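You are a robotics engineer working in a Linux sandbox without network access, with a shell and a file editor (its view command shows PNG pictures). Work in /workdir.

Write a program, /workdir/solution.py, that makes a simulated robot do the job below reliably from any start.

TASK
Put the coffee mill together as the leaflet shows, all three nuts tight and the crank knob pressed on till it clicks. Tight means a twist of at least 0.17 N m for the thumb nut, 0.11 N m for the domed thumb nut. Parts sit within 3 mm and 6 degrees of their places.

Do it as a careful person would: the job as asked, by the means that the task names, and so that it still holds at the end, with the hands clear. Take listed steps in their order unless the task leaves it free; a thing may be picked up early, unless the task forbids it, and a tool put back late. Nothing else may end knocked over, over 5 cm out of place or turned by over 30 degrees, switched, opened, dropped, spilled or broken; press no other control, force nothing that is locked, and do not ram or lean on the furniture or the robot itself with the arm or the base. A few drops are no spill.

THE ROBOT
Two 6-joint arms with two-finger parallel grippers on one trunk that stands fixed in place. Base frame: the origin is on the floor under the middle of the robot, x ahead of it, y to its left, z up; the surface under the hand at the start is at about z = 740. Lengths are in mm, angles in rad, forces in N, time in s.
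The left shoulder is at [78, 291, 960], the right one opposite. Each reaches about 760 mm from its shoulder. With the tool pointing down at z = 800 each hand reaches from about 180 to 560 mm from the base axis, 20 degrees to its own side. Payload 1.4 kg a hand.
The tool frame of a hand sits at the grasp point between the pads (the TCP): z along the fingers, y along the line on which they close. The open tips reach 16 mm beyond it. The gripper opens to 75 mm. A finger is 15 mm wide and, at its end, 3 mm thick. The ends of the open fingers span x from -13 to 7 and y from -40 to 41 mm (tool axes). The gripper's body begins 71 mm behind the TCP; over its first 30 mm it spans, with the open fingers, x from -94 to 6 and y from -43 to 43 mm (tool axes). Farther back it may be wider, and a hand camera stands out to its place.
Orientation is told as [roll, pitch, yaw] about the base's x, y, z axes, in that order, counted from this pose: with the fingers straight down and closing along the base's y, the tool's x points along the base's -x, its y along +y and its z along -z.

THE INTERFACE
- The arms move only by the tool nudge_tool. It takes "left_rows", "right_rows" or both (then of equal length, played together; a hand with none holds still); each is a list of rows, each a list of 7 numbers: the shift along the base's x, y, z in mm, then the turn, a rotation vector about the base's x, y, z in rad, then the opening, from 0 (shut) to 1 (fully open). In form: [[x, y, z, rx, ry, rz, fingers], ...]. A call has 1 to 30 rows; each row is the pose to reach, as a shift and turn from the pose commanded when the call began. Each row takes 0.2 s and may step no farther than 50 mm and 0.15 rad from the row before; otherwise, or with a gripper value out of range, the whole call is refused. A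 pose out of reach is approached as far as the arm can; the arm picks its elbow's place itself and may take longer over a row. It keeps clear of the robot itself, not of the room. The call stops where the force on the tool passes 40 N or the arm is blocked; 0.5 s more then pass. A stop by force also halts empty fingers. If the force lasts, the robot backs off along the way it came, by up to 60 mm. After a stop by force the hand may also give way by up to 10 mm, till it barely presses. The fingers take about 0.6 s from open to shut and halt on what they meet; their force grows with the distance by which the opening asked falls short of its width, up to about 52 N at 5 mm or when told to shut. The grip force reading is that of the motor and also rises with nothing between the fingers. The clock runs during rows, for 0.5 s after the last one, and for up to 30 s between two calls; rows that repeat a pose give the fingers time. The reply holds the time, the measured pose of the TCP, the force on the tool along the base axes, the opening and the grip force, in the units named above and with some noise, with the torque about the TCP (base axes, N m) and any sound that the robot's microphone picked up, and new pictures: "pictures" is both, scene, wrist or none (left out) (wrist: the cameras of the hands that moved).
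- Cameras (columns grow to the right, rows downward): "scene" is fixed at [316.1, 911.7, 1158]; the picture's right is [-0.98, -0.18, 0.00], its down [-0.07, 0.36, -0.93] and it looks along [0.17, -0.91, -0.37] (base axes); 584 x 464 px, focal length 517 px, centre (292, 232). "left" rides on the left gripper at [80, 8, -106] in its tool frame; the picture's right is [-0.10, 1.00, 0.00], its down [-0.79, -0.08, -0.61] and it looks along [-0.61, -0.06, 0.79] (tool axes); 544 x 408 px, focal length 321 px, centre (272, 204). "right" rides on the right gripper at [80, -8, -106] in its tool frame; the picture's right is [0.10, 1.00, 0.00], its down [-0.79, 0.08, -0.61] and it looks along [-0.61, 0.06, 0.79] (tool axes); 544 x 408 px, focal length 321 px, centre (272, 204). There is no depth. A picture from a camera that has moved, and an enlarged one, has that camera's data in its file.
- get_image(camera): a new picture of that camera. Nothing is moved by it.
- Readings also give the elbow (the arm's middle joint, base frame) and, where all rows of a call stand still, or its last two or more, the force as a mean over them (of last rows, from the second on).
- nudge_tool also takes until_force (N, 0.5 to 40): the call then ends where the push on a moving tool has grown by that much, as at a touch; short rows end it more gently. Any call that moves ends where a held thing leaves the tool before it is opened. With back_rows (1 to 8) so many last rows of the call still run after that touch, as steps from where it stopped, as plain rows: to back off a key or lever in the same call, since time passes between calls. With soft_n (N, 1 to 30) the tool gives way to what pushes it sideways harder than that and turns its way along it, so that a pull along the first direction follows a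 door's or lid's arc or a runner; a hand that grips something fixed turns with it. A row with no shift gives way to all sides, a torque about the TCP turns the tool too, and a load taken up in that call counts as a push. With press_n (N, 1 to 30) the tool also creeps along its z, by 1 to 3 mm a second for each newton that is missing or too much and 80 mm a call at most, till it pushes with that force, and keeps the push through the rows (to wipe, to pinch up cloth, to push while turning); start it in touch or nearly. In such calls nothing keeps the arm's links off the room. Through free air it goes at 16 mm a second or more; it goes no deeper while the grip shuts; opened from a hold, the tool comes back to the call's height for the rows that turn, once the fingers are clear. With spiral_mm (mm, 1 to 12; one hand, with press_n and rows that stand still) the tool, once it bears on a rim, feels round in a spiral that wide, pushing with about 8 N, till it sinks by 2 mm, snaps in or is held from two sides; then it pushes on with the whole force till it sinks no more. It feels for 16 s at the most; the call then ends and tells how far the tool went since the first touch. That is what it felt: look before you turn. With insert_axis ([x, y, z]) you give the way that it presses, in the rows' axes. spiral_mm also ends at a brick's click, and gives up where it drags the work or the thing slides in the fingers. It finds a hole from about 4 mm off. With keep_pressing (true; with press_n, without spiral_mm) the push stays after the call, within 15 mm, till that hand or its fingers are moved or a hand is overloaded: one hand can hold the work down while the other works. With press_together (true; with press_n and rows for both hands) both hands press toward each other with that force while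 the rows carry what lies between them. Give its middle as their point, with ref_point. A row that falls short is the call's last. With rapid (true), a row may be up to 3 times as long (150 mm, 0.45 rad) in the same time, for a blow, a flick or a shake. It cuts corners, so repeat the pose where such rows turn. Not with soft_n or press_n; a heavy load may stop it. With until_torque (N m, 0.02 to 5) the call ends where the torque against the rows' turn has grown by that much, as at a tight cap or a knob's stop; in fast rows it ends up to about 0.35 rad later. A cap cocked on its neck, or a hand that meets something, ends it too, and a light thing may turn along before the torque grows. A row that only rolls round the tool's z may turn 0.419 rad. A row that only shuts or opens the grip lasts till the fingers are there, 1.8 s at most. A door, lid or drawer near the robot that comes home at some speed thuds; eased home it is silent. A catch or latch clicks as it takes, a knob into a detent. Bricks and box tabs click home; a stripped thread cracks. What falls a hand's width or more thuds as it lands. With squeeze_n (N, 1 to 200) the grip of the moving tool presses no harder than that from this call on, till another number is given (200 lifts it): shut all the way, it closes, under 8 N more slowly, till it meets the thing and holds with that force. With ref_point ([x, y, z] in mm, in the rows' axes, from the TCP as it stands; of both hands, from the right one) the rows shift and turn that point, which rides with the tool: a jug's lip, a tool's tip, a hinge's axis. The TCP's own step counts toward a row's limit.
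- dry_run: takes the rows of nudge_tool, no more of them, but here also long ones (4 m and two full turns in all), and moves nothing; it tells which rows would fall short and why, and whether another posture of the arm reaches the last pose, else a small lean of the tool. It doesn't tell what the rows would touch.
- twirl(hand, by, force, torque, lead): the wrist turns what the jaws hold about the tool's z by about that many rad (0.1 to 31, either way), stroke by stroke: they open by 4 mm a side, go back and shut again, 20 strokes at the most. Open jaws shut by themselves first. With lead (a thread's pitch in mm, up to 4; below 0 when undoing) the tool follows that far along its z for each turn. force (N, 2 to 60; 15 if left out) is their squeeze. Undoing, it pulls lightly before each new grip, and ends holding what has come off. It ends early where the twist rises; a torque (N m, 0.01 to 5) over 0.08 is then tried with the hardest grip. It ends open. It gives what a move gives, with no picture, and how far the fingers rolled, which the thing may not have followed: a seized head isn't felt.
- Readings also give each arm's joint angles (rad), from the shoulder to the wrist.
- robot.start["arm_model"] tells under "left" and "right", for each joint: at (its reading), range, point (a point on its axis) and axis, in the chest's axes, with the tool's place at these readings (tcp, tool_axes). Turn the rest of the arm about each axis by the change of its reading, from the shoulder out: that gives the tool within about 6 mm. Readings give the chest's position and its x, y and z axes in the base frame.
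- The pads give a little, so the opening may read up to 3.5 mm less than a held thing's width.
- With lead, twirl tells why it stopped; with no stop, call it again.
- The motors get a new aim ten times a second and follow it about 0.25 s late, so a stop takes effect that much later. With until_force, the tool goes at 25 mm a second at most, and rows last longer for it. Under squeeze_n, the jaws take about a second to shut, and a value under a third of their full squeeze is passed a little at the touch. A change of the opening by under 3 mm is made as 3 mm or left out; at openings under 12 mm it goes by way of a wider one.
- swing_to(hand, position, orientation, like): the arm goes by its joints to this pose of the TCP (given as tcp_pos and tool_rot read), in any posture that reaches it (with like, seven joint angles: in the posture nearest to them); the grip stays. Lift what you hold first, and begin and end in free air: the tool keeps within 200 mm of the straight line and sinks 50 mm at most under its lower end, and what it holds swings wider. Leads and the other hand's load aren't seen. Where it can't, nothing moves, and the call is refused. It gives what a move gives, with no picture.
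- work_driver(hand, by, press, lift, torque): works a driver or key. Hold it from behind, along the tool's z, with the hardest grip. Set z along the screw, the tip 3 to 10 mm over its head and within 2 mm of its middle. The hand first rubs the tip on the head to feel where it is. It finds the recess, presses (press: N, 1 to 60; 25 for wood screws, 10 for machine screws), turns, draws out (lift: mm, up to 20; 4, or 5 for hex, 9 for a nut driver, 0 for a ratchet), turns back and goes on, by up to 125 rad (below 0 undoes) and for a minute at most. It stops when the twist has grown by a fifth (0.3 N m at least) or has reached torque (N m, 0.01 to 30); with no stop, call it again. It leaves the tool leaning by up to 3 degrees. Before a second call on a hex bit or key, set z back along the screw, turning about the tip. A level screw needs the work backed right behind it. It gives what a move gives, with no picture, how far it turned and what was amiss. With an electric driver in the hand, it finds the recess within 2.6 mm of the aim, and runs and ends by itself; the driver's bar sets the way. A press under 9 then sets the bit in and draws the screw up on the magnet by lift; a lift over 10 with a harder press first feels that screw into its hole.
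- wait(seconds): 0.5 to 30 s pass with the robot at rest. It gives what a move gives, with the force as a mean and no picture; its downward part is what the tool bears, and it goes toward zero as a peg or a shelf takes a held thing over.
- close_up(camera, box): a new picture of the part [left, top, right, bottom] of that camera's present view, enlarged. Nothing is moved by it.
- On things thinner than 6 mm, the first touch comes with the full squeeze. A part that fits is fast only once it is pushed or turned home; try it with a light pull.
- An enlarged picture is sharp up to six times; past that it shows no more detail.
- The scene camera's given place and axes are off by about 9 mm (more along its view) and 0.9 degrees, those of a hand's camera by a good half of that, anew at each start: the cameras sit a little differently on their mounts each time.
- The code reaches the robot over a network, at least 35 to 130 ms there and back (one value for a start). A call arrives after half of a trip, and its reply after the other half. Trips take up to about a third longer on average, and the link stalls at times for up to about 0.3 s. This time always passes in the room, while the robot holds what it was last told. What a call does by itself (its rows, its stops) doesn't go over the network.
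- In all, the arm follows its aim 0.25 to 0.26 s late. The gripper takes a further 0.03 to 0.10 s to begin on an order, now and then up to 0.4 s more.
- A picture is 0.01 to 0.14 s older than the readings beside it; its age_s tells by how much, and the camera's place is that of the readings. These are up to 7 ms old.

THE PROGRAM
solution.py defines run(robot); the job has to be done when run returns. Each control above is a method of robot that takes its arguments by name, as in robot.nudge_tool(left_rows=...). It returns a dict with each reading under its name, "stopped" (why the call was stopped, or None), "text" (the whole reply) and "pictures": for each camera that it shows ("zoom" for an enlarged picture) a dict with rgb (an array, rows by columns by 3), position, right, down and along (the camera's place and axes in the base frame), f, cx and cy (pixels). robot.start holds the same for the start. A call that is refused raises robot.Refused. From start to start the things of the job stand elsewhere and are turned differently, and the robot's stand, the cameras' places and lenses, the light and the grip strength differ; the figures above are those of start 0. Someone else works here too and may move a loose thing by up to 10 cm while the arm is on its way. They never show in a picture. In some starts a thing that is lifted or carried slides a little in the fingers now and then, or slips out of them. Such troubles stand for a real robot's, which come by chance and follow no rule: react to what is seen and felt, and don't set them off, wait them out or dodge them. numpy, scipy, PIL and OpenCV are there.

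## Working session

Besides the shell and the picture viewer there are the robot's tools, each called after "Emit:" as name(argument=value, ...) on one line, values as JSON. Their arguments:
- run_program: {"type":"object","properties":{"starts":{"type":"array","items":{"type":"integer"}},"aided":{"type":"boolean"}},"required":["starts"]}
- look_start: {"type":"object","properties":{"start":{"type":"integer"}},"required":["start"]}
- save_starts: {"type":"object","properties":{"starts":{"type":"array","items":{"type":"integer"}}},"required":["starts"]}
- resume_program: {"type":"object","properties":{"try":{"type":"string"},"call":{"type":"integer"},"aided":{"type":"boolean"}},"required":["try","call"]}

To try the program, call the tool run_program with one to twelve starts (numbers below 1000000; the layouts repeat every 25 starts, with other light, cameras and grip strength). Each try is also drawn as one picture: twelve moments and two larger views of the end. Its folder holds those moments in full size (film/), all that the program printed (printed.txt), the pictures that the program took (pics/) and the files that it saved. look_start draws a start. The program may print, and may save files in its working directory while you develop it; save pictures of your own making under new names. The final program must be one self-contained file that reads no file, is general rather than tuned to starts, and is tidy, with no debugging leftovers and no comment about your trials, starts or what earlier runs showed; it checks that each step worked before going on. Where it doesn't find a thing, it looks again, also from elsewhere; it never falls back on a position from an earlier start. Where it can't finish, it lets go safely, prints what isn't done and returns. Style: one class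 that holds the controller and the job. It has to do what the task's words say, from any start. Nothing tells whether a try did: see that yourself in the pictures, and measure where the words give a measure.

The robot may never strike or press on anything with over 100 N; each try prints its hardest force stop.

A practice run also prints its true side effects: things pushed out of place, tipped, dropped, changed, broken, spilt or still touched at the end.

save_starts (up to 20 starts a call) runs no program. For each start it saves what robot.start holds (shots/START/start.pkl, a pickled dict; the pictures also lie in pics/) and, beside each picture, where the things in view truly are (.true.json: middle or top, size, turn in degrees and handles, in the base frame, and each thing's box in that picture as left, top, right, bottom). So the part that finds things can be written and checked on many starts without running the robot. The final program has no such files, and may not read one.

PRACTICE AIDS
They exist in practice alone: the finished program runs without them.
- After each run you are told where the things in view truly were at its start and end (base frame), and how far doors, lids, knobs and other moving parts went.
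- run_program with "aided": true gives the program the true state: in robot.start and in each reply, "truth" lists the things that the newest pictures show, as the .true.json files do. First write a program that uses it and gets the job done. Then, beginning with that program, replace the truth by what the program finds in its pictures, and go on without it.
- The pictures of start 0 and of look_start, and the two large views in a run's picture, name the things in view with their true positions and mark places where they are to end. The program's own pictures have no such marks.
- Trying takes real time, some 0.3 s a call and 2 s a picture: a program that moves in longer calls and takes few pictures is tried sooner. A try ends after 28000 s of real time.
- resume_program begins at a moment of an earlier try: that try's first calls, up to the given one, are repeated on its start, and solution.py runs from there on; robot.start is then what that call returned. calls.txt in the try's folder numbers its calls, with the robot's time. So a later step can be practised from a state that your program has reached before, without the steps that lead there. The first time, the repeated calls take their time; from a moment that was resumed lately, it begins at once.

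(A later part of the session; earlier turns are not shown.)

```bash
sleep 15; cat /tmp/d3.txt; pgrep -fa rdry; cd /workdir; cat src/[a-z]_*.py > solution.py; awk 'length>120' solution.py; python -c "import ast;ast.parse(open('solution.py').read())"; rm -rf old/src_058; cp -r src old/src_058; cp solution.py old/final_v2.py; diff old/final_v1.py solution.py
```

```text
3 103 1092s cpu112 rel 3 mv 2 set 0 poor 0 crash 1 Not done: dome, knob.
18667 timeout 200 python rdry.py 3
284,285c284,286
< LOWEST = np.array([-2.5, -1.536, -1.536, -3.107, -1.536, -2.06])
< HIGHEST = np.array([2.5, 2.059, 1.483, -0.035, 1.536, 2.06])
---
> # The joints' ranges; that of the fifth is cut short, as the wrist locks near its ends.
> LOWEST = np.array([-2.5, -1.536, -1.536, -3.107, -1.42, -2.06])
> HIGHEST = np.array([2.5, 2.059, 1.483, -0.035, 1.42, 2.06])
1283a1285
>         After the robot's body has barred a way, the order is shuffled.
1301,1302c1303,1304
<         options = [(up + down + 60 * swing, up, down, swing) for swing in (0, 0.12, 0.25, 0.4)
<                    for up, down in itertools.product((0, 3, 6, 9, 13), repeat=2)]
---
>         options = [(up + down + 60 * swing + 2 * self.shyness * self.dice.random(), up, down, swing)
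>                    for swing in (0, 0.12, 0.25, 0.4) for up, down in itertools.product((0, 3, 6, 9, 13), repeat=2)]
2399a2402
>             self.view_crank()
2451a2455,2471
>     def view_crank(self):
>         """See from above how the crank points."""
>         self.look_down(self.things['crank'], CRANK_VIEWS)
>         self.sight_mill(self.arms[0], self.things['crank'])
> 
>     def sight_crank_end(self, arm):
>         """Where the crank's end is; a camera that sees it end on is trusted with small corrections only."""
>         crank = self.things['crank']
>         view, end = self.look_at(arm, crank, 16), crank_end(crank.pose)
>         others, body = self.scenery(crank), self.body(crank)
>         fits = [refine(view, body, seek(view, body, crank.pose @ turn(2, angle * DEG), 5, others), DOUBTS['crank'],
>                        others, (4, 3, 2, 0.8), starts=24) for angle in (0, -4, 4, -8, 8) if view]
>         sightings = [(fit.support - length((crank_end(fit.pose) - end)[:3, 3]) / (70 + 20 * self.setbacks), fit.pose)
>                      for fit in fits]
>         score, pose = max([(0.42, crank.pose)] + sightings, key=lambda sighting: sighting[0])
>         return standing(*crank_end(pose)[:3, 3], yaw_of(end))
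> 
2454c2474,2475
<         arm, crank = self.arms[1], self.things['crank']
---
>         (left, arm), crank = self.arms, self.things['crank']
>         self.park(left)
2461,2464c2482,2486
<         goal = crank_end(self.sight_mill(arm, crank)) @ poses[index]
<         arm.retreat = goal @ shift(z=-50)
<         self.go(arm, goal @ shift(z=-30), 8)
<         self.go(arm, goal, 5)
---
>         self.locate(arm, self.things['case'])
>         end = self.sight_crank_end(arm)
>         arm.retreat = end @ poses[index] @ shift(z=-50)
>         self.go(arm, end @ poses[index] @ shift(z=-30), 8)
>         self.go(arm, end @ poses[index], 5)
2472c2494
<         lift = upright(crank.pose)[:3, :3] @ (-4, 0, 9)
---
>         lift = upright(crank.pose)[:3, :3] @ (-4, 0, 13)
2476c2498
<         for opening in (45, 49, 53, 58, 70):
---
>         for opening in (45, 50, 55, 59, 63, 67, 75):
2482c2504
<         left, right = self.arms
---
>         right = self.arms[1]
2485,2486c2507
<             self.look_down(crank, CRANK_VIEWS)
<             self.sight_mill(left, crank)
---
>             self.view_crank()
2492d2512
<             self.park(left)
```

Emit:
run_program(starts=[212,213,214,215,216,217,218,219,220,221,222,223], aided=false)

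```text
start 212: the program ran to its end; ended at 1601 s after 831 calls; force stops 0; side effects: none; picture: runs/058_start212/film.png
truly, at the start (base frame, mm): coffee mill case middle [368.0, 153.0, 794.0], turned -92.0 degrees; mill drawer middle [215.0, 182.0, 763.0], turned -20.0 degrees; grinding ring middle [497.0, 40.0, 752.0], turned 4.0 degrees; spindle middle [523.0, -52.0, 813.0], turned -96.0 degrees; hopper middle [463.0, 310.0, 760.0], turned -93.0 degrees; hopper lid middle [313.0, 361.0, 751.0], turned 85.0 degrees; bush middle [411.0, -48.0, 745.0], turned -63.0 degrees; setting wheel middle [242.0, -16.0, 744.0], turned 65.0 degrees; crank middle [210.0, 349.0, 750.0], turned 133.0 degrees; washer middle [472.0, -47.0, 774.0], turned -96.0 degrees; thumb nut middle [326.0, -104.0, 752.0], turned -32.0 degrees; thumb nut middle [484.0, 94.0, 752.0], turned 14.0 degrees; domed thumb nut middle [520.0, 195.0, 751.0], turned -66.0 degrees; crank knob middle [396.0, 8.0, 757.0], turned -94.0 degrees; bamboo peg middle [265.0, -155.0, 790.0], turned -90.0 degrees; bamboo peg middle [307.0, -155.0, 790.0], turned -90.0 degrees
truly, at the end (base frame, mm): coffee mill case middle [355.0, 145.0, 794.0], turned -125.0 degrees; mill drawer middle [327.0, 163.0, 773.0], turned -125.0 degrees; hopper middle [354.0, 146.0, 850.0], turned -125.0 degrees; hopper lid middle [355.0, 145.0, 875.0], turned 32.0 degrees; setting wheel middle [354.0, 144.0, 900.0], turned 96.0 degrees; crank middle [331.0, 110.0, 912.0], turned -125.0 degrees; thumb nut middle [367.0, 73.0, 846.0], turned -43.0 degrees; domed thumb nut middle [355.0, 144.0, 929.0], turned -30.0 degrees; crank knob middle [306.0, 74.0, 921.0], turned -26.0 degrees; bamboo rail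 middle [273.0, -405.0, 751.0], turned -90.0 degrees; bamboo rail middle [215.0, -405.0, 751.0], turned -90.0 degrees; bamboo peg middle [265.0, -199.0, 790.0], turned -90.0 degrees; drainer base middle [425.0, -405.0, 753.0], turned -90.0 degrees; bamboo peg middle [307.0, -199.0, 790.0], turned -90.0 degrees; bamboo peg middle [349.0, -199.0, 790.0], turned -90.0 degrees; bamboo peg middle [391.0, -199.0, 790.0], turned -90.0 degrees
first nut: something has been moved
crank: the left arm fell short
The coffee mill is put together.

start 213: the program ran to its end; ended at 1939 s after 964 calls; force stops 0; side effects: none; picture: runs/058_start213/film.png
truly, at the start (base frame, mm): coffee mill case middle [395.0, 188.0, 794.0], turned -5.0 degrees; mill drawer middle [219.0, 123.0, 763.0], turned 32.0 degrees; grinding ring middle [439.0, 34.0, 752.0], turned 56.0 degrees; spindle middle [505.0, -137.0, 813.0], turned -96.0 degrees; hopper middle [472.0, 382.0, 760.0], turned -4.0 degrees; hopper lid middle [290.0, 334.0, 751.0], turned -3.0 degrees; bush middle [269.0, -47.0, 745.0], turned 103.0 degrees; setting wheel middle [380.0, -105.0, 744.0], turned -116.0 degrees; crank middle [200.0, 371.0, 750.0], turned -82.0 degrees; washer middle [454.0, -132.0, 774.0], turned -96.0 degrees; thumb nut middle [288.0, -4.0, 752.0], turned -45.0 degrees; thumb nut middle [377.0, 29.0, 752.0], turned -87.0 degrees; domed thumb nut middle [434.0, -34.0, 751.0], turned 60.0 degrees; crank knob middle [207.0, -144.0, 757.0], turned -101.0 degrees; bamboo peg middle [307.0, -205.0, 790.0], turned -90.0 degrees; bamboo peg middle [265.0, -205.0, 790.0], turned -90.0 degrees
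truly, at the end (base frame, mm): coffee mill case middle [398.0, 145.0, 794.0], turned -109.0 degrees; mill drawer middle [367.0, 155.0, 773.0], turned -109.0 degrees; hopper middle [397.0, 144.0, 850.0], turned -109.0 degrees; hopper lid middle [398.0, 144.0, 875.0], turned -65.0 degrees; setting wheel middle [397.0, 144.0, 900.0], turned -97.0 degrees; crank middle [383.0, 105.0, 912.0], turned -111.0 degrees; thumb nut middle [429.0, 78.0, 846.0], turned -41.0 degrees; thumb nut middle [366.0, 211.0, 846.0], turned -20.0 degrees; domed thumb nut middle [397.0, 144.0, 929.0], turned 71.0 degrees; crank knob middle [367.0, 64.0, 921.0], turned 3.0 degrees; bamboo rail middle [215.0, -455.0, 751.0], turned -90.0 degrees; bamboo rail middle [273.0, -455.0, 751.0], turned -90.0 degrees; bamboo peg middle [265.0, -249.0, 790.0], turned -90.0 degrees; bamboo peg middle [307.0, -249.0, 790.0], turned -90.0 degrees; bamboo peg middle [349.0, -249.0, 790.0], turned -90.0 degrees; bamboo peg middle [265.0, -205.0, 790.0], turned -90.0 degrees
drawer: the right arm fell short
hopper: the hopper does not show in the hand as it should
knob: the knob has tipped
knob: the knob has tipped
The coffee mill is put together.

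start 214: the program ran to its end; ended at 1670 s after 811 calls; force stops 0; side effects: none; picture: runs/058_start214/film.png
truly, at the start (base frame, mm): coffee mill case middle [423.0, 63.0, 794.0], turned -89.0 degrees; mill drawer middle [265.0, 35.0, 763.0], turned -173.0 degrees; grinding ring middle [320.0, -153.0, 752.0], turned -42.0 degrees; spindle middle [584.0, -134.0, 813.0], turned -87.0 degrees; hopper middle [515.0, 312.0, 760.0], turned 111.0 degrees; hopper lid middle [355.0, 221.0, 751.0], turned -71.0 degrees; bush middle [264.0, -75.0, 745.0], turned -175.0 degrees; setting wheel middle [544.0, 27.0, 744.0], turned 0.0 degrees; crank middle [242.0, 180.0, 750.0], turned -102.0 degrees; washer middle [532.0, -137.0, 774.0], turned -87.0 degrees; thumb nut middle [407.0, -196.0, 752.0], turned -57.0 degrees; thumb nut middle [587.0, 188.0, 752.0], turned -77.0 degrees; domed thumb nut middle [633.0, -231.0, 751.0], turned -29.0 degrees; crank knob middle [414.0, -101.0, 757.0], turned 27.0 degrees; bamboo peg middle [315.0, -255.0, 790.0], turned -90.0 degrees; bamboo peg middle [357.0, -255.0, 790.0], turned -90.0 degrees
truly, at the end (base frame, mm): coffee mill case middle [336.0, 33.0, 794.0], turned -126.0 degrees; hopper middle [335.0, 33.0, 850.0], turned 54.0 degrees; hopper lid middle [335.0, 33.0, 875.0], turned -88.0 degrees; setting wheel middle [335.0, 32.0, 900.0], turned -19.0 degrees; crank middle [311.0, -3.0, 911.0], turned -126.0 degrees; washer middle [335.0, 31.0, 916.0], turned 125.0 degrees; thumb nut middle [347.0, -40.0, 846.0], turned -144.0 degrees; domed thumb nut middle [335.0, 31.0, 929.0], turned -27.0 degrees; crank knob middle [285.0, -39.0, 920.0], turned -39.0 degrees; bamboo rail middle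 [265.0, -505.0, 751.0], turned -90.0 degrees; bamboo peg middle [315.0, -299.0, 790.0], turned -90.0 degrees; bamboo rail middle [323.0, -505.0, 751.0], turned -90.0 degrees; bamboo peg middle [357.0, -299.0, 790.0], turned -90.0 degrees; bamboo peg middle [315.0, -255.0, 790.0], turned -90.0 degrees; bamboo peg middle [399.0, -299.0, 790.0], turned -90.0 degrees; bamboo peg middle [357.0, -255.0, 790.0], turned -90.0 degrees
second nut: the second nut is not between the fingers
bush: something has been moved
knob: the right hand cannot reach the crank
The coffee mill is put together.

start 215: the program ran to its end; ended at 1554 s after 803 calls; force stops 0; side effects: none; picture: runs/058_start215/film.png
truly, at the start (base frame, mm): coffee mill case middle [403.0, 215.0, 794.0], turned -95.0 degrees; mill drawer middle [371.0, 45.0, 763.0], turned 80.0 degrees; grinding ring middle [530.0, 189.0, 752.0], turned 108.0 degrees; spindle middle [540.0, -4.0, 813.0], turned -69.0 degrees; hopper middle [543.0, 479.0, 760.0], turned -166.0 degrees; hopper lid middle [304.0, 375.0, 751.0], turned -161.0 degrees; bush middle [563.0, 85.0, 745.0], turned 85.0 degrees; setting wheel middle [254.0, 221.0, 744.0], turned -103.0 degrees; crank middle [233.0, 494.0, 750.0], turned 94.0 degrees; washer middle [492.0, -23.0, 774.0], turned -69.0 degrees; thumb nut middle [572.0, 265.0, 752.0], turned 134.0 degrees; thumb nut middle [287.0, 130.0, 752.0], turned 139.0 degrees; domed thumb nut middle [227.0, 63.0, 751.0], turned -16.0 degrees; crank knob middle [478.0, 75.0, 757.0], turned -169.0 degrees; bamboo peg middle [315.0, -105.0, 790.0], turned -90.0 degrees; bamboo peg middle [357.0, -105.0, 790.0], turned -90.0 degrees
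truly, at the end (base frame, mm): coffee mill case middle [368.0, 113.0, 794.0], turned -105.0 degrees; mill drawer middle [337.0, 121.0, 773.0], turned -105.0 degrees; hopper middle [367.0, 113.0, 850.0], turned 75.0 degrees; hopper lid middle [369.0, 113.0, 875.0], turned 141.0 degrees; setting wheel middle [369.0, 112.0, 900.0], turned -61.0 degrees; crank middle [359.0, 72.0, 911.0], turned -103.0 degrees; washer middle [369.0, 112.0, 916.0], turned 93.0 degrees; thumb nut middle [331.0, 176.0, 846.0], turned 51.0 degrees; thumb nut middle [405.0, 49.0, 846.0], turned -167.0 degrees; domed thumb nut middle [369.0, 113.0, 930.0], turned 121.0 degrees; crank knob middle [349.0, 29.0, 920.0], turned 86.0 degrees; bamboo rail middle [265.0, -355.0, 751.0], turned -90.0 degrees; bamboo rail middle [323.0, -355.0, 751.0], turned -90.0 degrees; drainer base middle [475.0, -355.0, 753.0], turned -90.0 degrees; bamboo peg middle [315.0, -149.0, 790.0], turned -90.0 degrees; bamboo peg middle [357.0, -149.0, 790.0], turned -90.0 degrees
spindle: no clear way for the left hand
spindle: no clear way for the left hand
The coffee mill is put together.

start 216: the program ran to its end; ended at 1905 s after 967 calls; force stops 0; side effects: none; picture: runs/058_start216/film.png
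truly, at the start (base frame, mm): coffee mill case middle [491.0, 34.0, 794.0], turned 111.0 degrees; mill drawer middle [244.0, 48.0, 763.0], turned -7.0 degrees; grinding ring middle [330.0, 81.0, 752.0], turned 108.0 degrees; spindle middle [517.0, -126.0, 813.0], turned -100.0 degrees; hopper middle [519.0, 295.0, 760.0], turned -49.0 degrees; hopper lid middle [342.0, 240.0, 751.0], turned -114.0 degrees; bush middle [336.0, 136.0, 745.0], turned 176.0 degrees; setting wheel middle [459.0, -203.0, 744.0], turned -93.0 degrees; crank middle [246.0, 207.0, 750.0], turned -71.0 degrees; washer middle [466.0, -116.0, 774.0], turned -100.0 degrees; thumb nut middle [586.0, -96.0, 752.0], turned 7.0 degrees; thumb nut middle [571.0, -184.0, 752.0], turned -110.0 degrees; domed thumb nut middle [321.0, -2.0, 751.0], turned -81.0 degrees; crank knob middle [340.0, -148.0, 757.0], turned 97.0 degrees; bamboo peg middle [315.0, -255.0, 790.0], turned -90.0 degrees; bamboo peg middle [357.0, -255.0, 790.0], turned -90.0 degrees
truly, at the end (base frame, mm): coffee mill case middle [384.0, 117.0, 794.0], turned -87.0 degrees; mill drawer middle [351.0, 116.0, 773.0], turned -87.0 degrees; hopper middle [383.0, 117.0, 850.0], turned -87.0 degrees; hopper lid middle [383.0, 116.0, 875.0], turned -134.0 degrees; bush middle [383.0, 116.0, 891.0], turned 123.0 degrees; setting wheel middle [383.0, 115.0, 900.0], turned -84.0 degrees; crank middle [384.0, 73.0, 911.0], turned -89.0 degrees; thumb nut middle [438.0, 68.0, 846.0], turned 19.0 degrees; thumb nut middle [329.0, 166.0, 846.0], turned -81.0 degrees; domed thumb nut middle [383.0, 114.0, 930.0], turned 58.0 degrees; crank knob middle [385.0, 28.0, 918.0], turned 69.0 degrees; bamboo rail middle [265.0, -505.0, 751.0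], turned -90.0 degrees; bamboo peg middle [315.0, -299.0, 790.0], turned -90.0 degrees; bamboo rail middle [323.0, -505.0, 751.0], turned -90.0 degrees; bamboo peg middle [357.0, -299.0, 790.0], turned -90.0 degrees; bamboo peg middle [315.0, -255.0, 790.0], turned -90.0 degrees
drawer: stopped in row 5 (left hand): the held thing left the tool; the commanded pose is now the measured one
ring: something has been moved
The coffee mill is put together.

start 217: the program ran to its end; ended at 1621 s after 846 calls; force stops 0; side effects: none; picture: runs/058_start217/film.png
truly, at the start (base frame, mm): coffee mill case middle [446.0, 89.0, 794.0], turned 5.0 degrees; mill drawer middle [290.0, 0.0, 763.0], turned 24.0 degrees; grinding ring middle [522.0, -149.0, 752.0], turned -98.0 degrees; spindle middle [517.0, -51.0, 813.0], turned -85.0 degrees; hopper middle [509.0, 284.0, 760.0], turned -69.0 degrees; hopper lid middle [358.0, 290.0, 751.0], turned 117.0 degrees; bush middle [274.0, 158.0, 745.0], turned 30.0 degrees; setting wheel middle [568.0, 50.0, 744.0], turned 102.0 degrees; crank middle [250.0, 261.0, 750.0], turned -94.0 degrees; washer middle [465.0, -55.0, 774.0], turned -85.0 degrees; thumb nut middle [582.0, -59.0, 752.0], turned 29.0 degrees; thumb nut middle [387.0, -39.0, 752.0], turned 117.0 degrees; domed thumb nut middle [376.0, -169.0, 751.0], turned -71.0 degrees; crank knob middle [447.0, -150.0, 757.0], turned 30.0 degrees; bamboo peg middle [315.0, -255.0, 790.0], turned -90.0 degrees; bamboo peg middle [357.0, -255.0, 790.0], turned -90.0 degrees
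truly, at the end (base frame, mm): coffee mill case middle [368.0, 120.0, 794.0], turned -118.0 degrees; hopper middle [367.0, 119.0, 850.0], turned -118.0 degrees; hopper lid middle [368.0, 119.0, 875.0], turned 85.0 degrees; setting wheel middle [367.0, 118.0, 900.0], turned 135.0 degrees; crank middle [349.0, 81.0, 911.0], turned -117.0 degrees; thumb nut middle [389.0, 49.0, 846.0], turned 99.0 degrees; domed thumb nut middle [367.0, 118.0, 929.0], turned -34.0 degrees; crank knob middle [329.0, 41.0, 920.0], turned 49.0 degrees; bamboo rail middle [265.0, -505.0, 751.0], turned -90.0 degrees; bamboo peg middle [315.0, -299.0, 790.0], turned -90.0 degrees; bamboo rail middle [323.0, -505.0, 751.0], turned -90.0 degrees; bamboo peg middle [357.0, -299.0, 790.0], turned -90.0 degrees; bamboo peg middle [315.0, -255.0, 790.0], turned -90.0 degrees; bamboo peg middle [399.0, -299.0, 790.0], turned -90.0 degrees; bamboo peg middle [357.0, -255.0, 790.0], turned -90.0 degrees; bamboo peg middle [399.0, -255.0, 790.0], turned -90.0 degrees
The coffee mill is put together.

start 218: the program ran to its end; ended at 1579 s after 788 calls; force stops 0; side effects: none; picture: runs/058_start218/film.png
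truly, at the start (base frame, mm): coffee mill case middle [503.0, 21.0, 794.0], turned 166.0 degrees; mill drawer middle [314.0, 4.0, 763.0], turned -7.0 degrees; grinding ring middle [413.0, -118.0, 752.0], turned -114.0 degrees; spindle middle [517.0, -219.0, 813.0], turned -83.0 degrees; hopper middle [551.0, 200.0, 760.0], turned -91.0 degrees; hopper lid middle [348.0, 188.0, 751.0], turned 63.0 degrees; bush middle [530.0, -136.0, 745.0], turned -99.0 degrees; setting wheel middle [347.0, -242.0, 744.0], turned -39.0 degrees; crank middle [438.0, 210.0, 750.0], turned -89.0 degrees; washer middle [465.0, -226.0, 774.0], turned -83.0 degrees; thumb nut middle [352.0, -104.0, 752.0], turned -103.0 degrees; thumb nut middle [338.0, -167.0, 752.0], turned -173.0 degrees; domed thumb nut middle [598.0, -127.0, 751.0], turned 59.0 degrees; crank knob middle [278.0, -243.0, 757.0], turned -118.0 degrees; bamboo peg middle [365.0, -305.0, 790.0], turned -90.0 degrees; bamboo peg middle [407.0, -305.0, 790.0], turned -90.0 degrees
truly, at the end (base frame, mm): coffee mill case middle [351.0, 95.0, 794.0], turned -126.0 degrees; hopper middle [350.0, 95.0, 850.0], turned -126.0 degrees; hopper lid middle [351.0, 96.0, 875.0], turned 36.0 degrees; setting wheel middle [351.0, 96.0, 900.0], turned 90.0 degrees; crank middle [325.0, 62.0, 912.0], turned -128.0 degrees; thumb nut middle [363.0, 22.0, 846.0], turned -156.0 degrees; domed thumb nut middle [351.0, 95.0, 929.0], turned 91.0 degrees; crank knob middle [298.0, 27.0, 922.0], turned -81.0 degrees; bamboo peg middle [365.0, -349.0, 790.0], turned -90.0 degrees; bamboo peg middle [365.0, -305.0, 790.0], turned -90.0 degrees; bamboo peg middle [407.0, -349.0, 790.0], turned -90.0 degrees; bamboo rail middle [315.0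, -555.0, 751.0], turned -90.0 degrees; bamboo peg middle [407.0, -305.0, 790.0], turned -90.0 degrees; bamboo rail middle [373.0, -555.0, 751.0], turned -90.0 degrees; bamboo peg middle [449.0, -349.0, 790.0], turned -90.0 degrees; bamboo peg middle [449.0, -305.0, 790.0], turned -90.0 degrees
knob: the right hand cannot reach the crank
The coffee mill is put together.

start 219: the program ran to its end; ended at 1810 s after 912 calls; force stops 0; side effects: none; picture: runs/058_start219/film.png
truly, at the start (base frame, mm): coffee mill case middle [490.0, 95.0, 794.0], turned 168.0 degrees; mill drawer middle [286.0, 106.0, 763.0], turned 86.0 degrees; grinding ring middle [311.0, 13.0, 752.0], turned 105.0 degrees; spindle middle [541.0, -128.0, 813.0], turned -99.0 degrees; hopper middle [491.0, 263.0, 760.0], turned 1.0 degrees; hopper lid middle [308.0, 233.0, 751.0], turned -91.0 degrees; bush middle [409.0, -29.0, 745.0], turned -48.0 degrees; setting wheel middle [334.0, -138.0, 744.0], turned 159.0 degrees; crank middle [276.0, 315.0, 750.0], turned 10.0 degrees; washer middle [489.0, -120.0, 774.0], turned -99.0 degrees; thumb nut middle [550.0, -44.0, 752.0], turned 36.0 degrees; thumb nut middle [454.0, -61.0, 752.0], turned -30.0 degrees; domed thumb nut middle [451.0, -200.0, 751.0], turned 124.0 degrees; crank knob middle [253.0, -276.0, 757.0], turned -20.0 degrees; bamboo peg middle [315.0, -255.0, 790.0], turned -90.0 degrees; bamboo peg middle [357.0, -255.0, 790.0], turned -90.0 degrees
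truly, at the end (base frame, mm): coffee mill case middle [337.0, 98.0, 794.0], turned -117.0 degrees; mill drawer middle [307.0, 112.0, 773.0], turned -117.0 degrees; hopper middle [335.0, 98.0, 850.0], turned -117.0 degrees; hopper lid middle [336.0, 98.0, 875.0], turned -105.0 degrees; bush middle [336.0, 97.0, 891.0], turned -45.0 degrees; setting wheel middle [335.0, 97.0, 900.0], turned -173.0 degrees; crank middle [316.0, 60.0, 911.0], turned -118.0 degrees; washer middle [335.0, 96.0, 916.0], turned -161.0 degrees; thumb nut middle [314.0, 168.0, 846.0], turned 62.0 degrees; thumb nut middle [360.0, 28.0, 846.0], turned -53.0 degrees; domed thumb nut middle [335.0, 97.0, 929.0], turned -103.0 degrees; crank knob middle [295.0, 21.0, 920.0], turned -153.0 degrees; bamboo peg middle [315.0, -299.0, 790.0], turned -90.0 degrees; bamboo rail middle [265.0, -505.0, 751.0], turned -90.0 degrees; bamboo rail middle [323.0, -505.0, 751.0], turned -90.0 degrees; bamboo peg middle [357.0, -299.0, 790.0], turned -90.0 degrees
crank: something has been moved
knob: the case is not where it was
The coffee mill is put together.

start 220: the program ran to its end; ended at 934 s after 416 calls; force stops 0; side effects: none; picture: runs/058_start220/film.png
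truly, at the start (base frame, mm): coffee mill case middle [385.0, 65.0, 794.0], turned -90.0 degrees; mill drawer middle [229.0, 68.0, 763.0], turned -170.0 degrees; grinding ring middle [284.0, -79.0, 752.0], turned -26.0 degrees; spindle middle [452.0, -96.0, 813.0], turned -107.0 degrees; hopper middle [477.0, 266.0, 760.0], turned 1.0 degrees; hopper lid middle [323.0, 215.0, 751.0], turned -23.0 degrees; bush middle [215.0, -156.0, 745.0], turned -168.0 degrees; setting wheel middle [328.0, -186.0, 744.0], turned -161.0 degrees; crank middle [241.0, 263.0, 750.0], turned 89.0 degrees; washer middle [403.0, -80.0, 774.0], turned -107.0 degrees; thumb nut middle [503.0, -196.0, 752.0], turned -96.0 degrees; thumb nut middle [489.0, 107.0, 752.0], turned -102.0 degrees; domed thumb nut middle [203.0, -109.0, 751.0], turned 128.0 degrees; crank knob middle [206.0, -207.0, 757.0], turned 108.0 degrees; bamboo peg middle [265.0, -255.0, 790.0], turned -90.0 degrees; bamboo peg middle [307.0, -255.0, 790.0], turned -90.0 degrees
truly, at the end (base frame, mm): coffee mill case middle [362.0, 56.0, 794.0], turned -91.0 degrees; mill drawer middle [330.0, 57.0, 773.0], turned -91.0 degrees; grinding ring middle [362.0, 56.0, 830.0], turned -11.0 degrees; spindle middle [362.0, 55.0, 865.0], turned -91.0 degrees; hopper middle [361.0, 55.0, 850.0], turned -91.0 degrees; hopper lid middle [323.0, 215.0, 751.0], turned -23.0 degrees; bush middle [215.0, -156.0, 745.0], turned -168.0 degrees; setting wheel middle [328.0, -186.0, 744.0], turned -161.0 degrees; crank middle [241.0, 263.0, 750.0], turned 89.0 degrees; thumb nut middle [413.0, 3.0, 846.0], turned -55.0 degrees; thumb nut middle [461.0, 16.0, 752.0], turned -107.0 degrees; domed thumb nut middle [203.0, -109.0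, 751.0], turned 128.0 degrees; crank knob middle [206.0, -207.0, 757.0], turned 108.0 degrees; bamboo peg middle [265.0, -299.0, 790.0], turned -90.0 degrees; bamboo rail middle [215.0, -505.0, 751.0], turned -90.0 degrees; bamboo rail middle [273.0, -505.0, 751.0], turned -90.0 degrees
drawer: neither hand can take the drawer to its seat
second nut: something has been moved
second nut: the second nut is not where it was
second nut: the second nut has tipped
second nut: neither hand can stand the second nut up
second nut: neither hand can stand the second nut up
second nut: neither hand can stand the second nut up
second nut: neither hand can stand the second nut up
second nut: neither hand can stand the second nut up
second nut: neither hand can stand the second nut up
second nut: neither hand can stand the second nut up
second nut: neither hand can stand the second nut up
second nut: neither hand can stand the second nut up
second nut: neither hand can stand the second nut up
second nut: neither hand can stand the second nut up
Giving up: the second nut could not be dealt with.
Not done: second nut, lid, bush, wheel, crank, washer, dome, knob.

start 221: the program ran to its end; ended at 1540 s after 811 calls; force stops 0; side effects: none; picture: runs/058_start221/film.png
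truly, at the start (base frame, mm): coffee mill case middle [485.0, 165.0, 794.0], turned -90.0 degrees; mill drawer middle [326.0, 191.0, 763.0], turned 84.0 degrees; grinding ring middle [612.0, 108.0, 752.0], turned -59.0 degrees; spindle middle [591.0, -65.0, 813.0], turned -70.0 degrees; hopper middle [554.0, 359.0, 760.0], turned -45.0 degrees; hopper lid middle [397.0, 366.0, 751.0], turned -67.0 degrees; bush middle [321.0, 59.0, 745.0], turned -94.0 degrees; setting wheel middle [385.0, -6.0, 744.0], turned 80.0 degrees; crank middle [294.0, 312.0, 750.0], turned 100.0 degrees; washer middle [542.0, -83.0, 774.0], turned -70.0 degrees; thumb nut middle [291.0, 4.0, 752.0], turned 106.0 degrees; thumb nut middle [597.0, 167.0, 752.0], turned 6.0 degrees; domed thumb nut middle [395.0, 50.0, 751.0], turned 73.0 degrees; crank knob middle [431.0, -68.0, 757.0], turned -16.0 degrees; bamboo peg middle [365.0, -155.0, 790.0], turned -90.0 degrees; bamboo peg middle [365.0, -199.0, 790.0], turned -90.0 degrees
truly, at the end (base frame, mm): coffee mill case middle [374.0, 157.0, 794.0], turned -117.0 degrees; mill drawer middle [345.0, 172.0, 773.0], turned -117.0 degrees; hopper middle [373.0, 158.0, 850.0], turned -117.0 degrees; hopper lid middle [374.0, 157.0, 875.0], turned -115.0 degrees; bush middle [374.0, 157.0, 891.0], turned -72.0 degrees; setting wheel middle [374.0, 157.0, 900.0], turned 87.0 degrees; crank middle [355.0, 120.0, 912.0], turned -117.0 degrees; thumb nut middle [396.0, 87.0, 846.0], turned 99.0 degrees; thumb nut middle [351.0, 227.0, 846.0], turned 20.0 degrees; domed thumb nut middle [374.0, 157.0, 929.0], turned 109.0 degrees; crank knob middle [335.0, 80.0, 921.0], turned 0.0 degrees; bamboo rail middle [315.0, -405.0, 751.0], turned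 -90.0 degrees; bamboo rail middle [373.0, -405.0, 751.0], turned -90.0 degrees; bamboo peg middle [365.0, -199.0, 790.0], turned -90.0 degrees; bamboo peg middle [407.0, -199.0, 790.0], turned -90.0 degrees; bamboo peg middle [365.0, -155.0, 790.0], turned -90.0 degrees
The coffee mill is put together.

start 222: the program ran to its end; ended at 1943 s after 1014 calls; force stops 0; side effects: none; picture: runs/058_start222/film.png
truly, at the start (base frame, mm): coffee mill case middle [466.0, 155.0, 794.0], turned -15.0 degrees; mill drawer middle [200.0, 316.0, 763.0], turned -170.0 degrees; grinding ring middle [308.0, 136.0, 752.0], turned -112.0 degrees; spindle middle [404.0, 2.0, 813.0], turned -99.0 degrees; hopper middle [477.0, 338.0, 760.0], turned -80.0 degrees; hopper lid middle [312.0, 312.0, 751.0], turned -91.0 degrees; bush middle [404.0, -90.0, 745.0], turned 124.0 degrees; setting wheel middle [221.0, 43.0, 744.0], turned -62.0 degrees; crank middle [305.0, 435.0, 750.0], turned -119.0 degrees; washer middle [353.0, 10.0, 774.0], turned -99.0 degrees; thumb nut middle [189.0, -111.0, 752.0], turned -141.0 degrees; thumb nut middle [554.0, -120.0, 752.0], turned -169.0 degrees; domed thumb nut middle [487.0, 10.0, 751.0], turned -14.0 degrees; crank knob middle [235.0, -55.0, 757.0], turned -116.0 degrees; bamboo peg middle [307.0, -155.0, 790.0], turned -90.0 degrees; bamboo peg middle [349.0, -155.0, 790.0], turned -90.0 degrees
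truly, at the end (base frame, mm): coffee mill case middle [358.0, 141.0, 794.0], turned -93.0 degrees; mill drawer middle [326.0, 143.0, 773.0], turned -92.0 degrees; hopper middle [358.0, 141.0, 850.0], turned -93.0 degrees; hopper lid middle [358.0, 141.0, 875.0], turned -125.0 degrees; bush middle [358.0, 141.0, 891.0], turned 105.0 degrees; setting wheel middle [358.0, 140.0, 900.0], turned -8.0 degrees; crank middle [357.0, 98.0, 911.0], turned -92.0 degrees; thumb nut middle [408.0, 87.0, 846.0], turned -152.0 degrees; thumb nut middle [309.0, 196.0, 846.0], turned 135.0 degrees; domed thumb nut middle [358.0, 139.0, 929.0], turned -47.0 degrees; crank knob middle [355.0, 53.0, 919.0], turned -58.0 degrees; bamboo rail middle [273.0, -405.0, 751.0], turned -90.0 degrees; bamboo rail middle [215.0, -405.0, 751.0], turned -90.0 degrees; drainer base middle [425.0, -405.0, 753.0], turned -90.0 degrees; bamboo peg middle [265.0, -199.0, 790.0], turned -90.0 degrees; bamboo peg middle [307.0, -199.0, 790.0], turned -90.0 degrees
hopper: the hopper does not go on
The coffee mill is put together.

start 223: the program ran to its end; ended at 1568 s after 789 calls; force stops 0; side effects: none; picture: runs/058_start223/film.png
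truly, at the start (base frame, mm): coffee mill case middle [421.0, 172.0, 794.0], turned -95.0 degrees; mill drawer middle [285.0, 230.0, 763.0], turned -5.0 degrees; grinding ring middle [351.0, 11.0, 752.0], turned 37.0 degrees; spindle middle [566.0, -36.0, 813.0], turned -108.0 degrees; hopper middle [514.0, 387.0, 760.0], turned -47.0 degrees; hopper lid middle [352.0, 394.0, 751.0], turned 113.0 degrees; bush middle [216.0, 375.0, 745.0], turned 147.0 degrees; setting wheel middle [579.0, 254.0, 744.0], turned -12.0 degrees; crank middle [264.0, 383.0, 750.0], turned -84.0 degrees; washer middle [517.0, -20.0, 774.0], turned -108.0 degrees; thumb nut middle [492.0, 62.0, 752.0], turned -127.0 degrees; thumb nut middle [421.0, 51.0, 752.0], turned -158.0 degrees; domed thumb nut middle [273.0, 134.0, 751.0], turned -163.0 degrees; crank knob middle [245.0, 63.0, 757.0], turned 75.0 degrees; bamboo rail middle [323.0, -355.0, 751.0], turned -90.0 degrees; bamboo rail middle [265.0, -355.0, 751.0], turned -90.0 degrees
truly, at the end (base frame, mm): coffee mill case middle [345.0, 151.0, 794.0], turned -118.0 degrees; mill drawer middle [317.0, 165.0, 773.0], turned -117.0 degrees; hopper middle [345.0, 151.0, 850.0], turned -118.0 degrees; hopper lid middle [345.0, 150.0, 875.0], turned 66.0 degrees; setting wheel middle [345.0, 150.0, 900.0], turned -49.0 degrees; crank middle [327.0, 112.0, 912.0], turned -116.0 degrees; thumb nut middle [323.0, 221.0, 846.0], turned -88.0 degrees; thumb nut middle [367.0, 80.0, 846.0], turned 74.0 degrees; domed thumb nut middle [345.0, 149.0, 929.0], turned -142.0 degrees; crank knob middle [307.0, 72.0, 921.0], turned 123.0 degrees; bamboo rail middle [265.0, -355.0, 751.0], turned -90.0 degrees; bamboo rail middle [323.0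, -355.0, 751.0], turned -90.0 degrees; drainer base middle [475.0, -355.0, 753.0], turned -90.0 degrees; bamboo peg middle [315.0, -149.0, 790.0], turned -90.0 degrees; bamboo peg middle [357.0, -149.0, 790.0], turned -90.0 degrees; bamboo peg middle [399.0, -149.0, 790.0], turned -90.0 degrees
hopper: the hopper does not show in the hand as it should
hopper: the fingers missed the hopper
hopper: something has been moved
bush: something has been moved
The coffee mill is put together.
```

```bash
cd /workdir; cat src/i_job.py; ls runs/058_start220/pics | grep png | tail -32 | tr '\n' ' '; grep -n "stand_up\|def .*stand\|fallen(" src/*.py
```

```text
    # ------------------------------------------------------------ the job

    def recover(self):
        """Get both hands empty and into free air."""
        for arm in self.arms:
            if arm.held:
                self.grip(arm, 0, squeeze_n=200)
                if not self.grips(arm, arm.grip.width):
                    self.lose(arm.held)
                    arm.held, arm.weight = None, 0.0
            elif arm.retreat is not None and arm.asked < arm.opening + 1:
                self.grip(arm, arm.opening + 14)
            self.withdraw(arm)
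            if arm.held:
                self.put_back(arm)

    def attempt(self, thing, step):
        """Do a step of the job; after a setback, tidy up, find what has got lost, and try again."""
        self.caution = 1.0
        for self.setbacks in range(14):
            self.shyness *= 0.6 if self.setbacks else 0
            try:
                self.recover()
                if self.disturbed or thing.lost:
                    self.search()
                for part in self.loose():
                    if fallen(part.pose):
                        self.stand_up(part)
                return step(thing)
            except (Setback, ValueError) as setback:
                print(f'{thing.name}: {setback}')
                self.caution *= 0.5 if isinstance(setback, DeadEnd) else 1
        raise Setback(f'the {thing.name} could not be dealt with')

    def finish_drawer(self, drawer):
        if drawer.host is None:
            self.put_drawer_in()
        self.shut_drawer()
        drawer.done = True

    def finish_case(self, case):
        before = case.pose
        self.settle_case()
        if self.setbacks or not self.same_place(before, case.pose):
            self.shut_drawer()
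        case.done = True

    def finish_part(self, thing):
        rule = FITTINGS[thing.name]
        if thing.fitted:
            self.look_down(thing, PART_VIEWS)
            self.confirm(self.arms[0], thing)
        else:
            self.fit(thing)
        if rule.torque:
            self.tighten(thing)
        elif thing.kind == 'knob':
            self.press_knob()
        thing.done = True

    def build(self):
        try:
            self.survey()
            self.attempt(self.things['drawer'], self.finish_drawer)
            self.attempt(self.things['case'], self.finish_case)
            for thing in self.parts()[2:]:
                self.attempt(thing, self.finish_part)
        except Exception as trouble:
            print(f'Giving up: {trouble}.')
        self.tidy_up()
        left = [name for name in FITTINGS if name not in self.things or not self.things[name].done]
        print('Not done: ' + ', '.join(left) + '.' if left else 'The coffee mill is put together.')

    def abandon(self, arm):
        """Lower what the hand holds straight down till it bears on something, and leave it there."""
        height = (self.hand(arm) @ arm.grasp)[2, 3] - TABLE
        with contextlib.suppress(Setback):
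            self.go(arm, raised(self.hand(arm), -height), 5, touching=True, until_force=18)
        self.let_go(arm, self.hand(arm) @ arm.grasp)

    def tidy_up(self):
        """Leave both hands empty and clear of the work."""
        for self.setbacks in range(4):
            self.shyness, self.caution = 0.0, 0.5 ** self.setbacks
            try:
                for arm in self.arms:
                    if arm.held and self.setbacks > 1:
                        self.abandon(arm)
                self.recover()
                for arm in self.arms:
                    self.park(arm)
                return
            except Setback as setback:
                print(f'tidying up: {setback}')


def run(robot):
    MillBuilder(robot).build()
316_zoom.png 319_right.png 320_zoom.png 328_zoom.png 330_zoom.png 331_zoom.png 342_zoom.png 343_zoom.png 347_zoom.png 409_zoom.png 410_zoom.png 413_left.png 415_left.png 417_left.png 419_left.png 422_left.png 424_left.png 426_left.png 428_left.png 431_left.png 433_left.png 435_left.png 438_left.png 440_left.png 442_left.png 445_right.png 448_right.png 450_right.png 452_right.png 454_right.png 457_left.png 458_zoom.png src/a_geom.py:52:def standing(x, y, z, yaw=0.0):
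src/a_geom.py:91:def fallen(pose):
src/a_geom.py:102:    return standing(*pose[:3, 3], heading_of(pose)) @ turn(1, lean_of(pose) * fallen(pose))
src/f_find.py:63:        fit = self.match(view, thing, radius, LYING if fallen(thing.pose) else STANDING)
src/f_find.py:73:            best = max(fits, key=lambda rival: rival.support - 0.08 * fallen(rival.pose))
src/g_carry.py:215:        spots = () if host or fallen(origin) else itertools.islice(self.free_places(arm.held), 12)
src/g_carry.py:267:    def stand_up(self, thing):
src/g_carry.py:270:            if not fallen(thing.pose):
src/g_carry.py:399:    def stand_case(self, goal, zone, things):
src/i_job.py:28:                    if fallen(part.pose):
src/i_job.py:29:                        self.stand_up(part)
```

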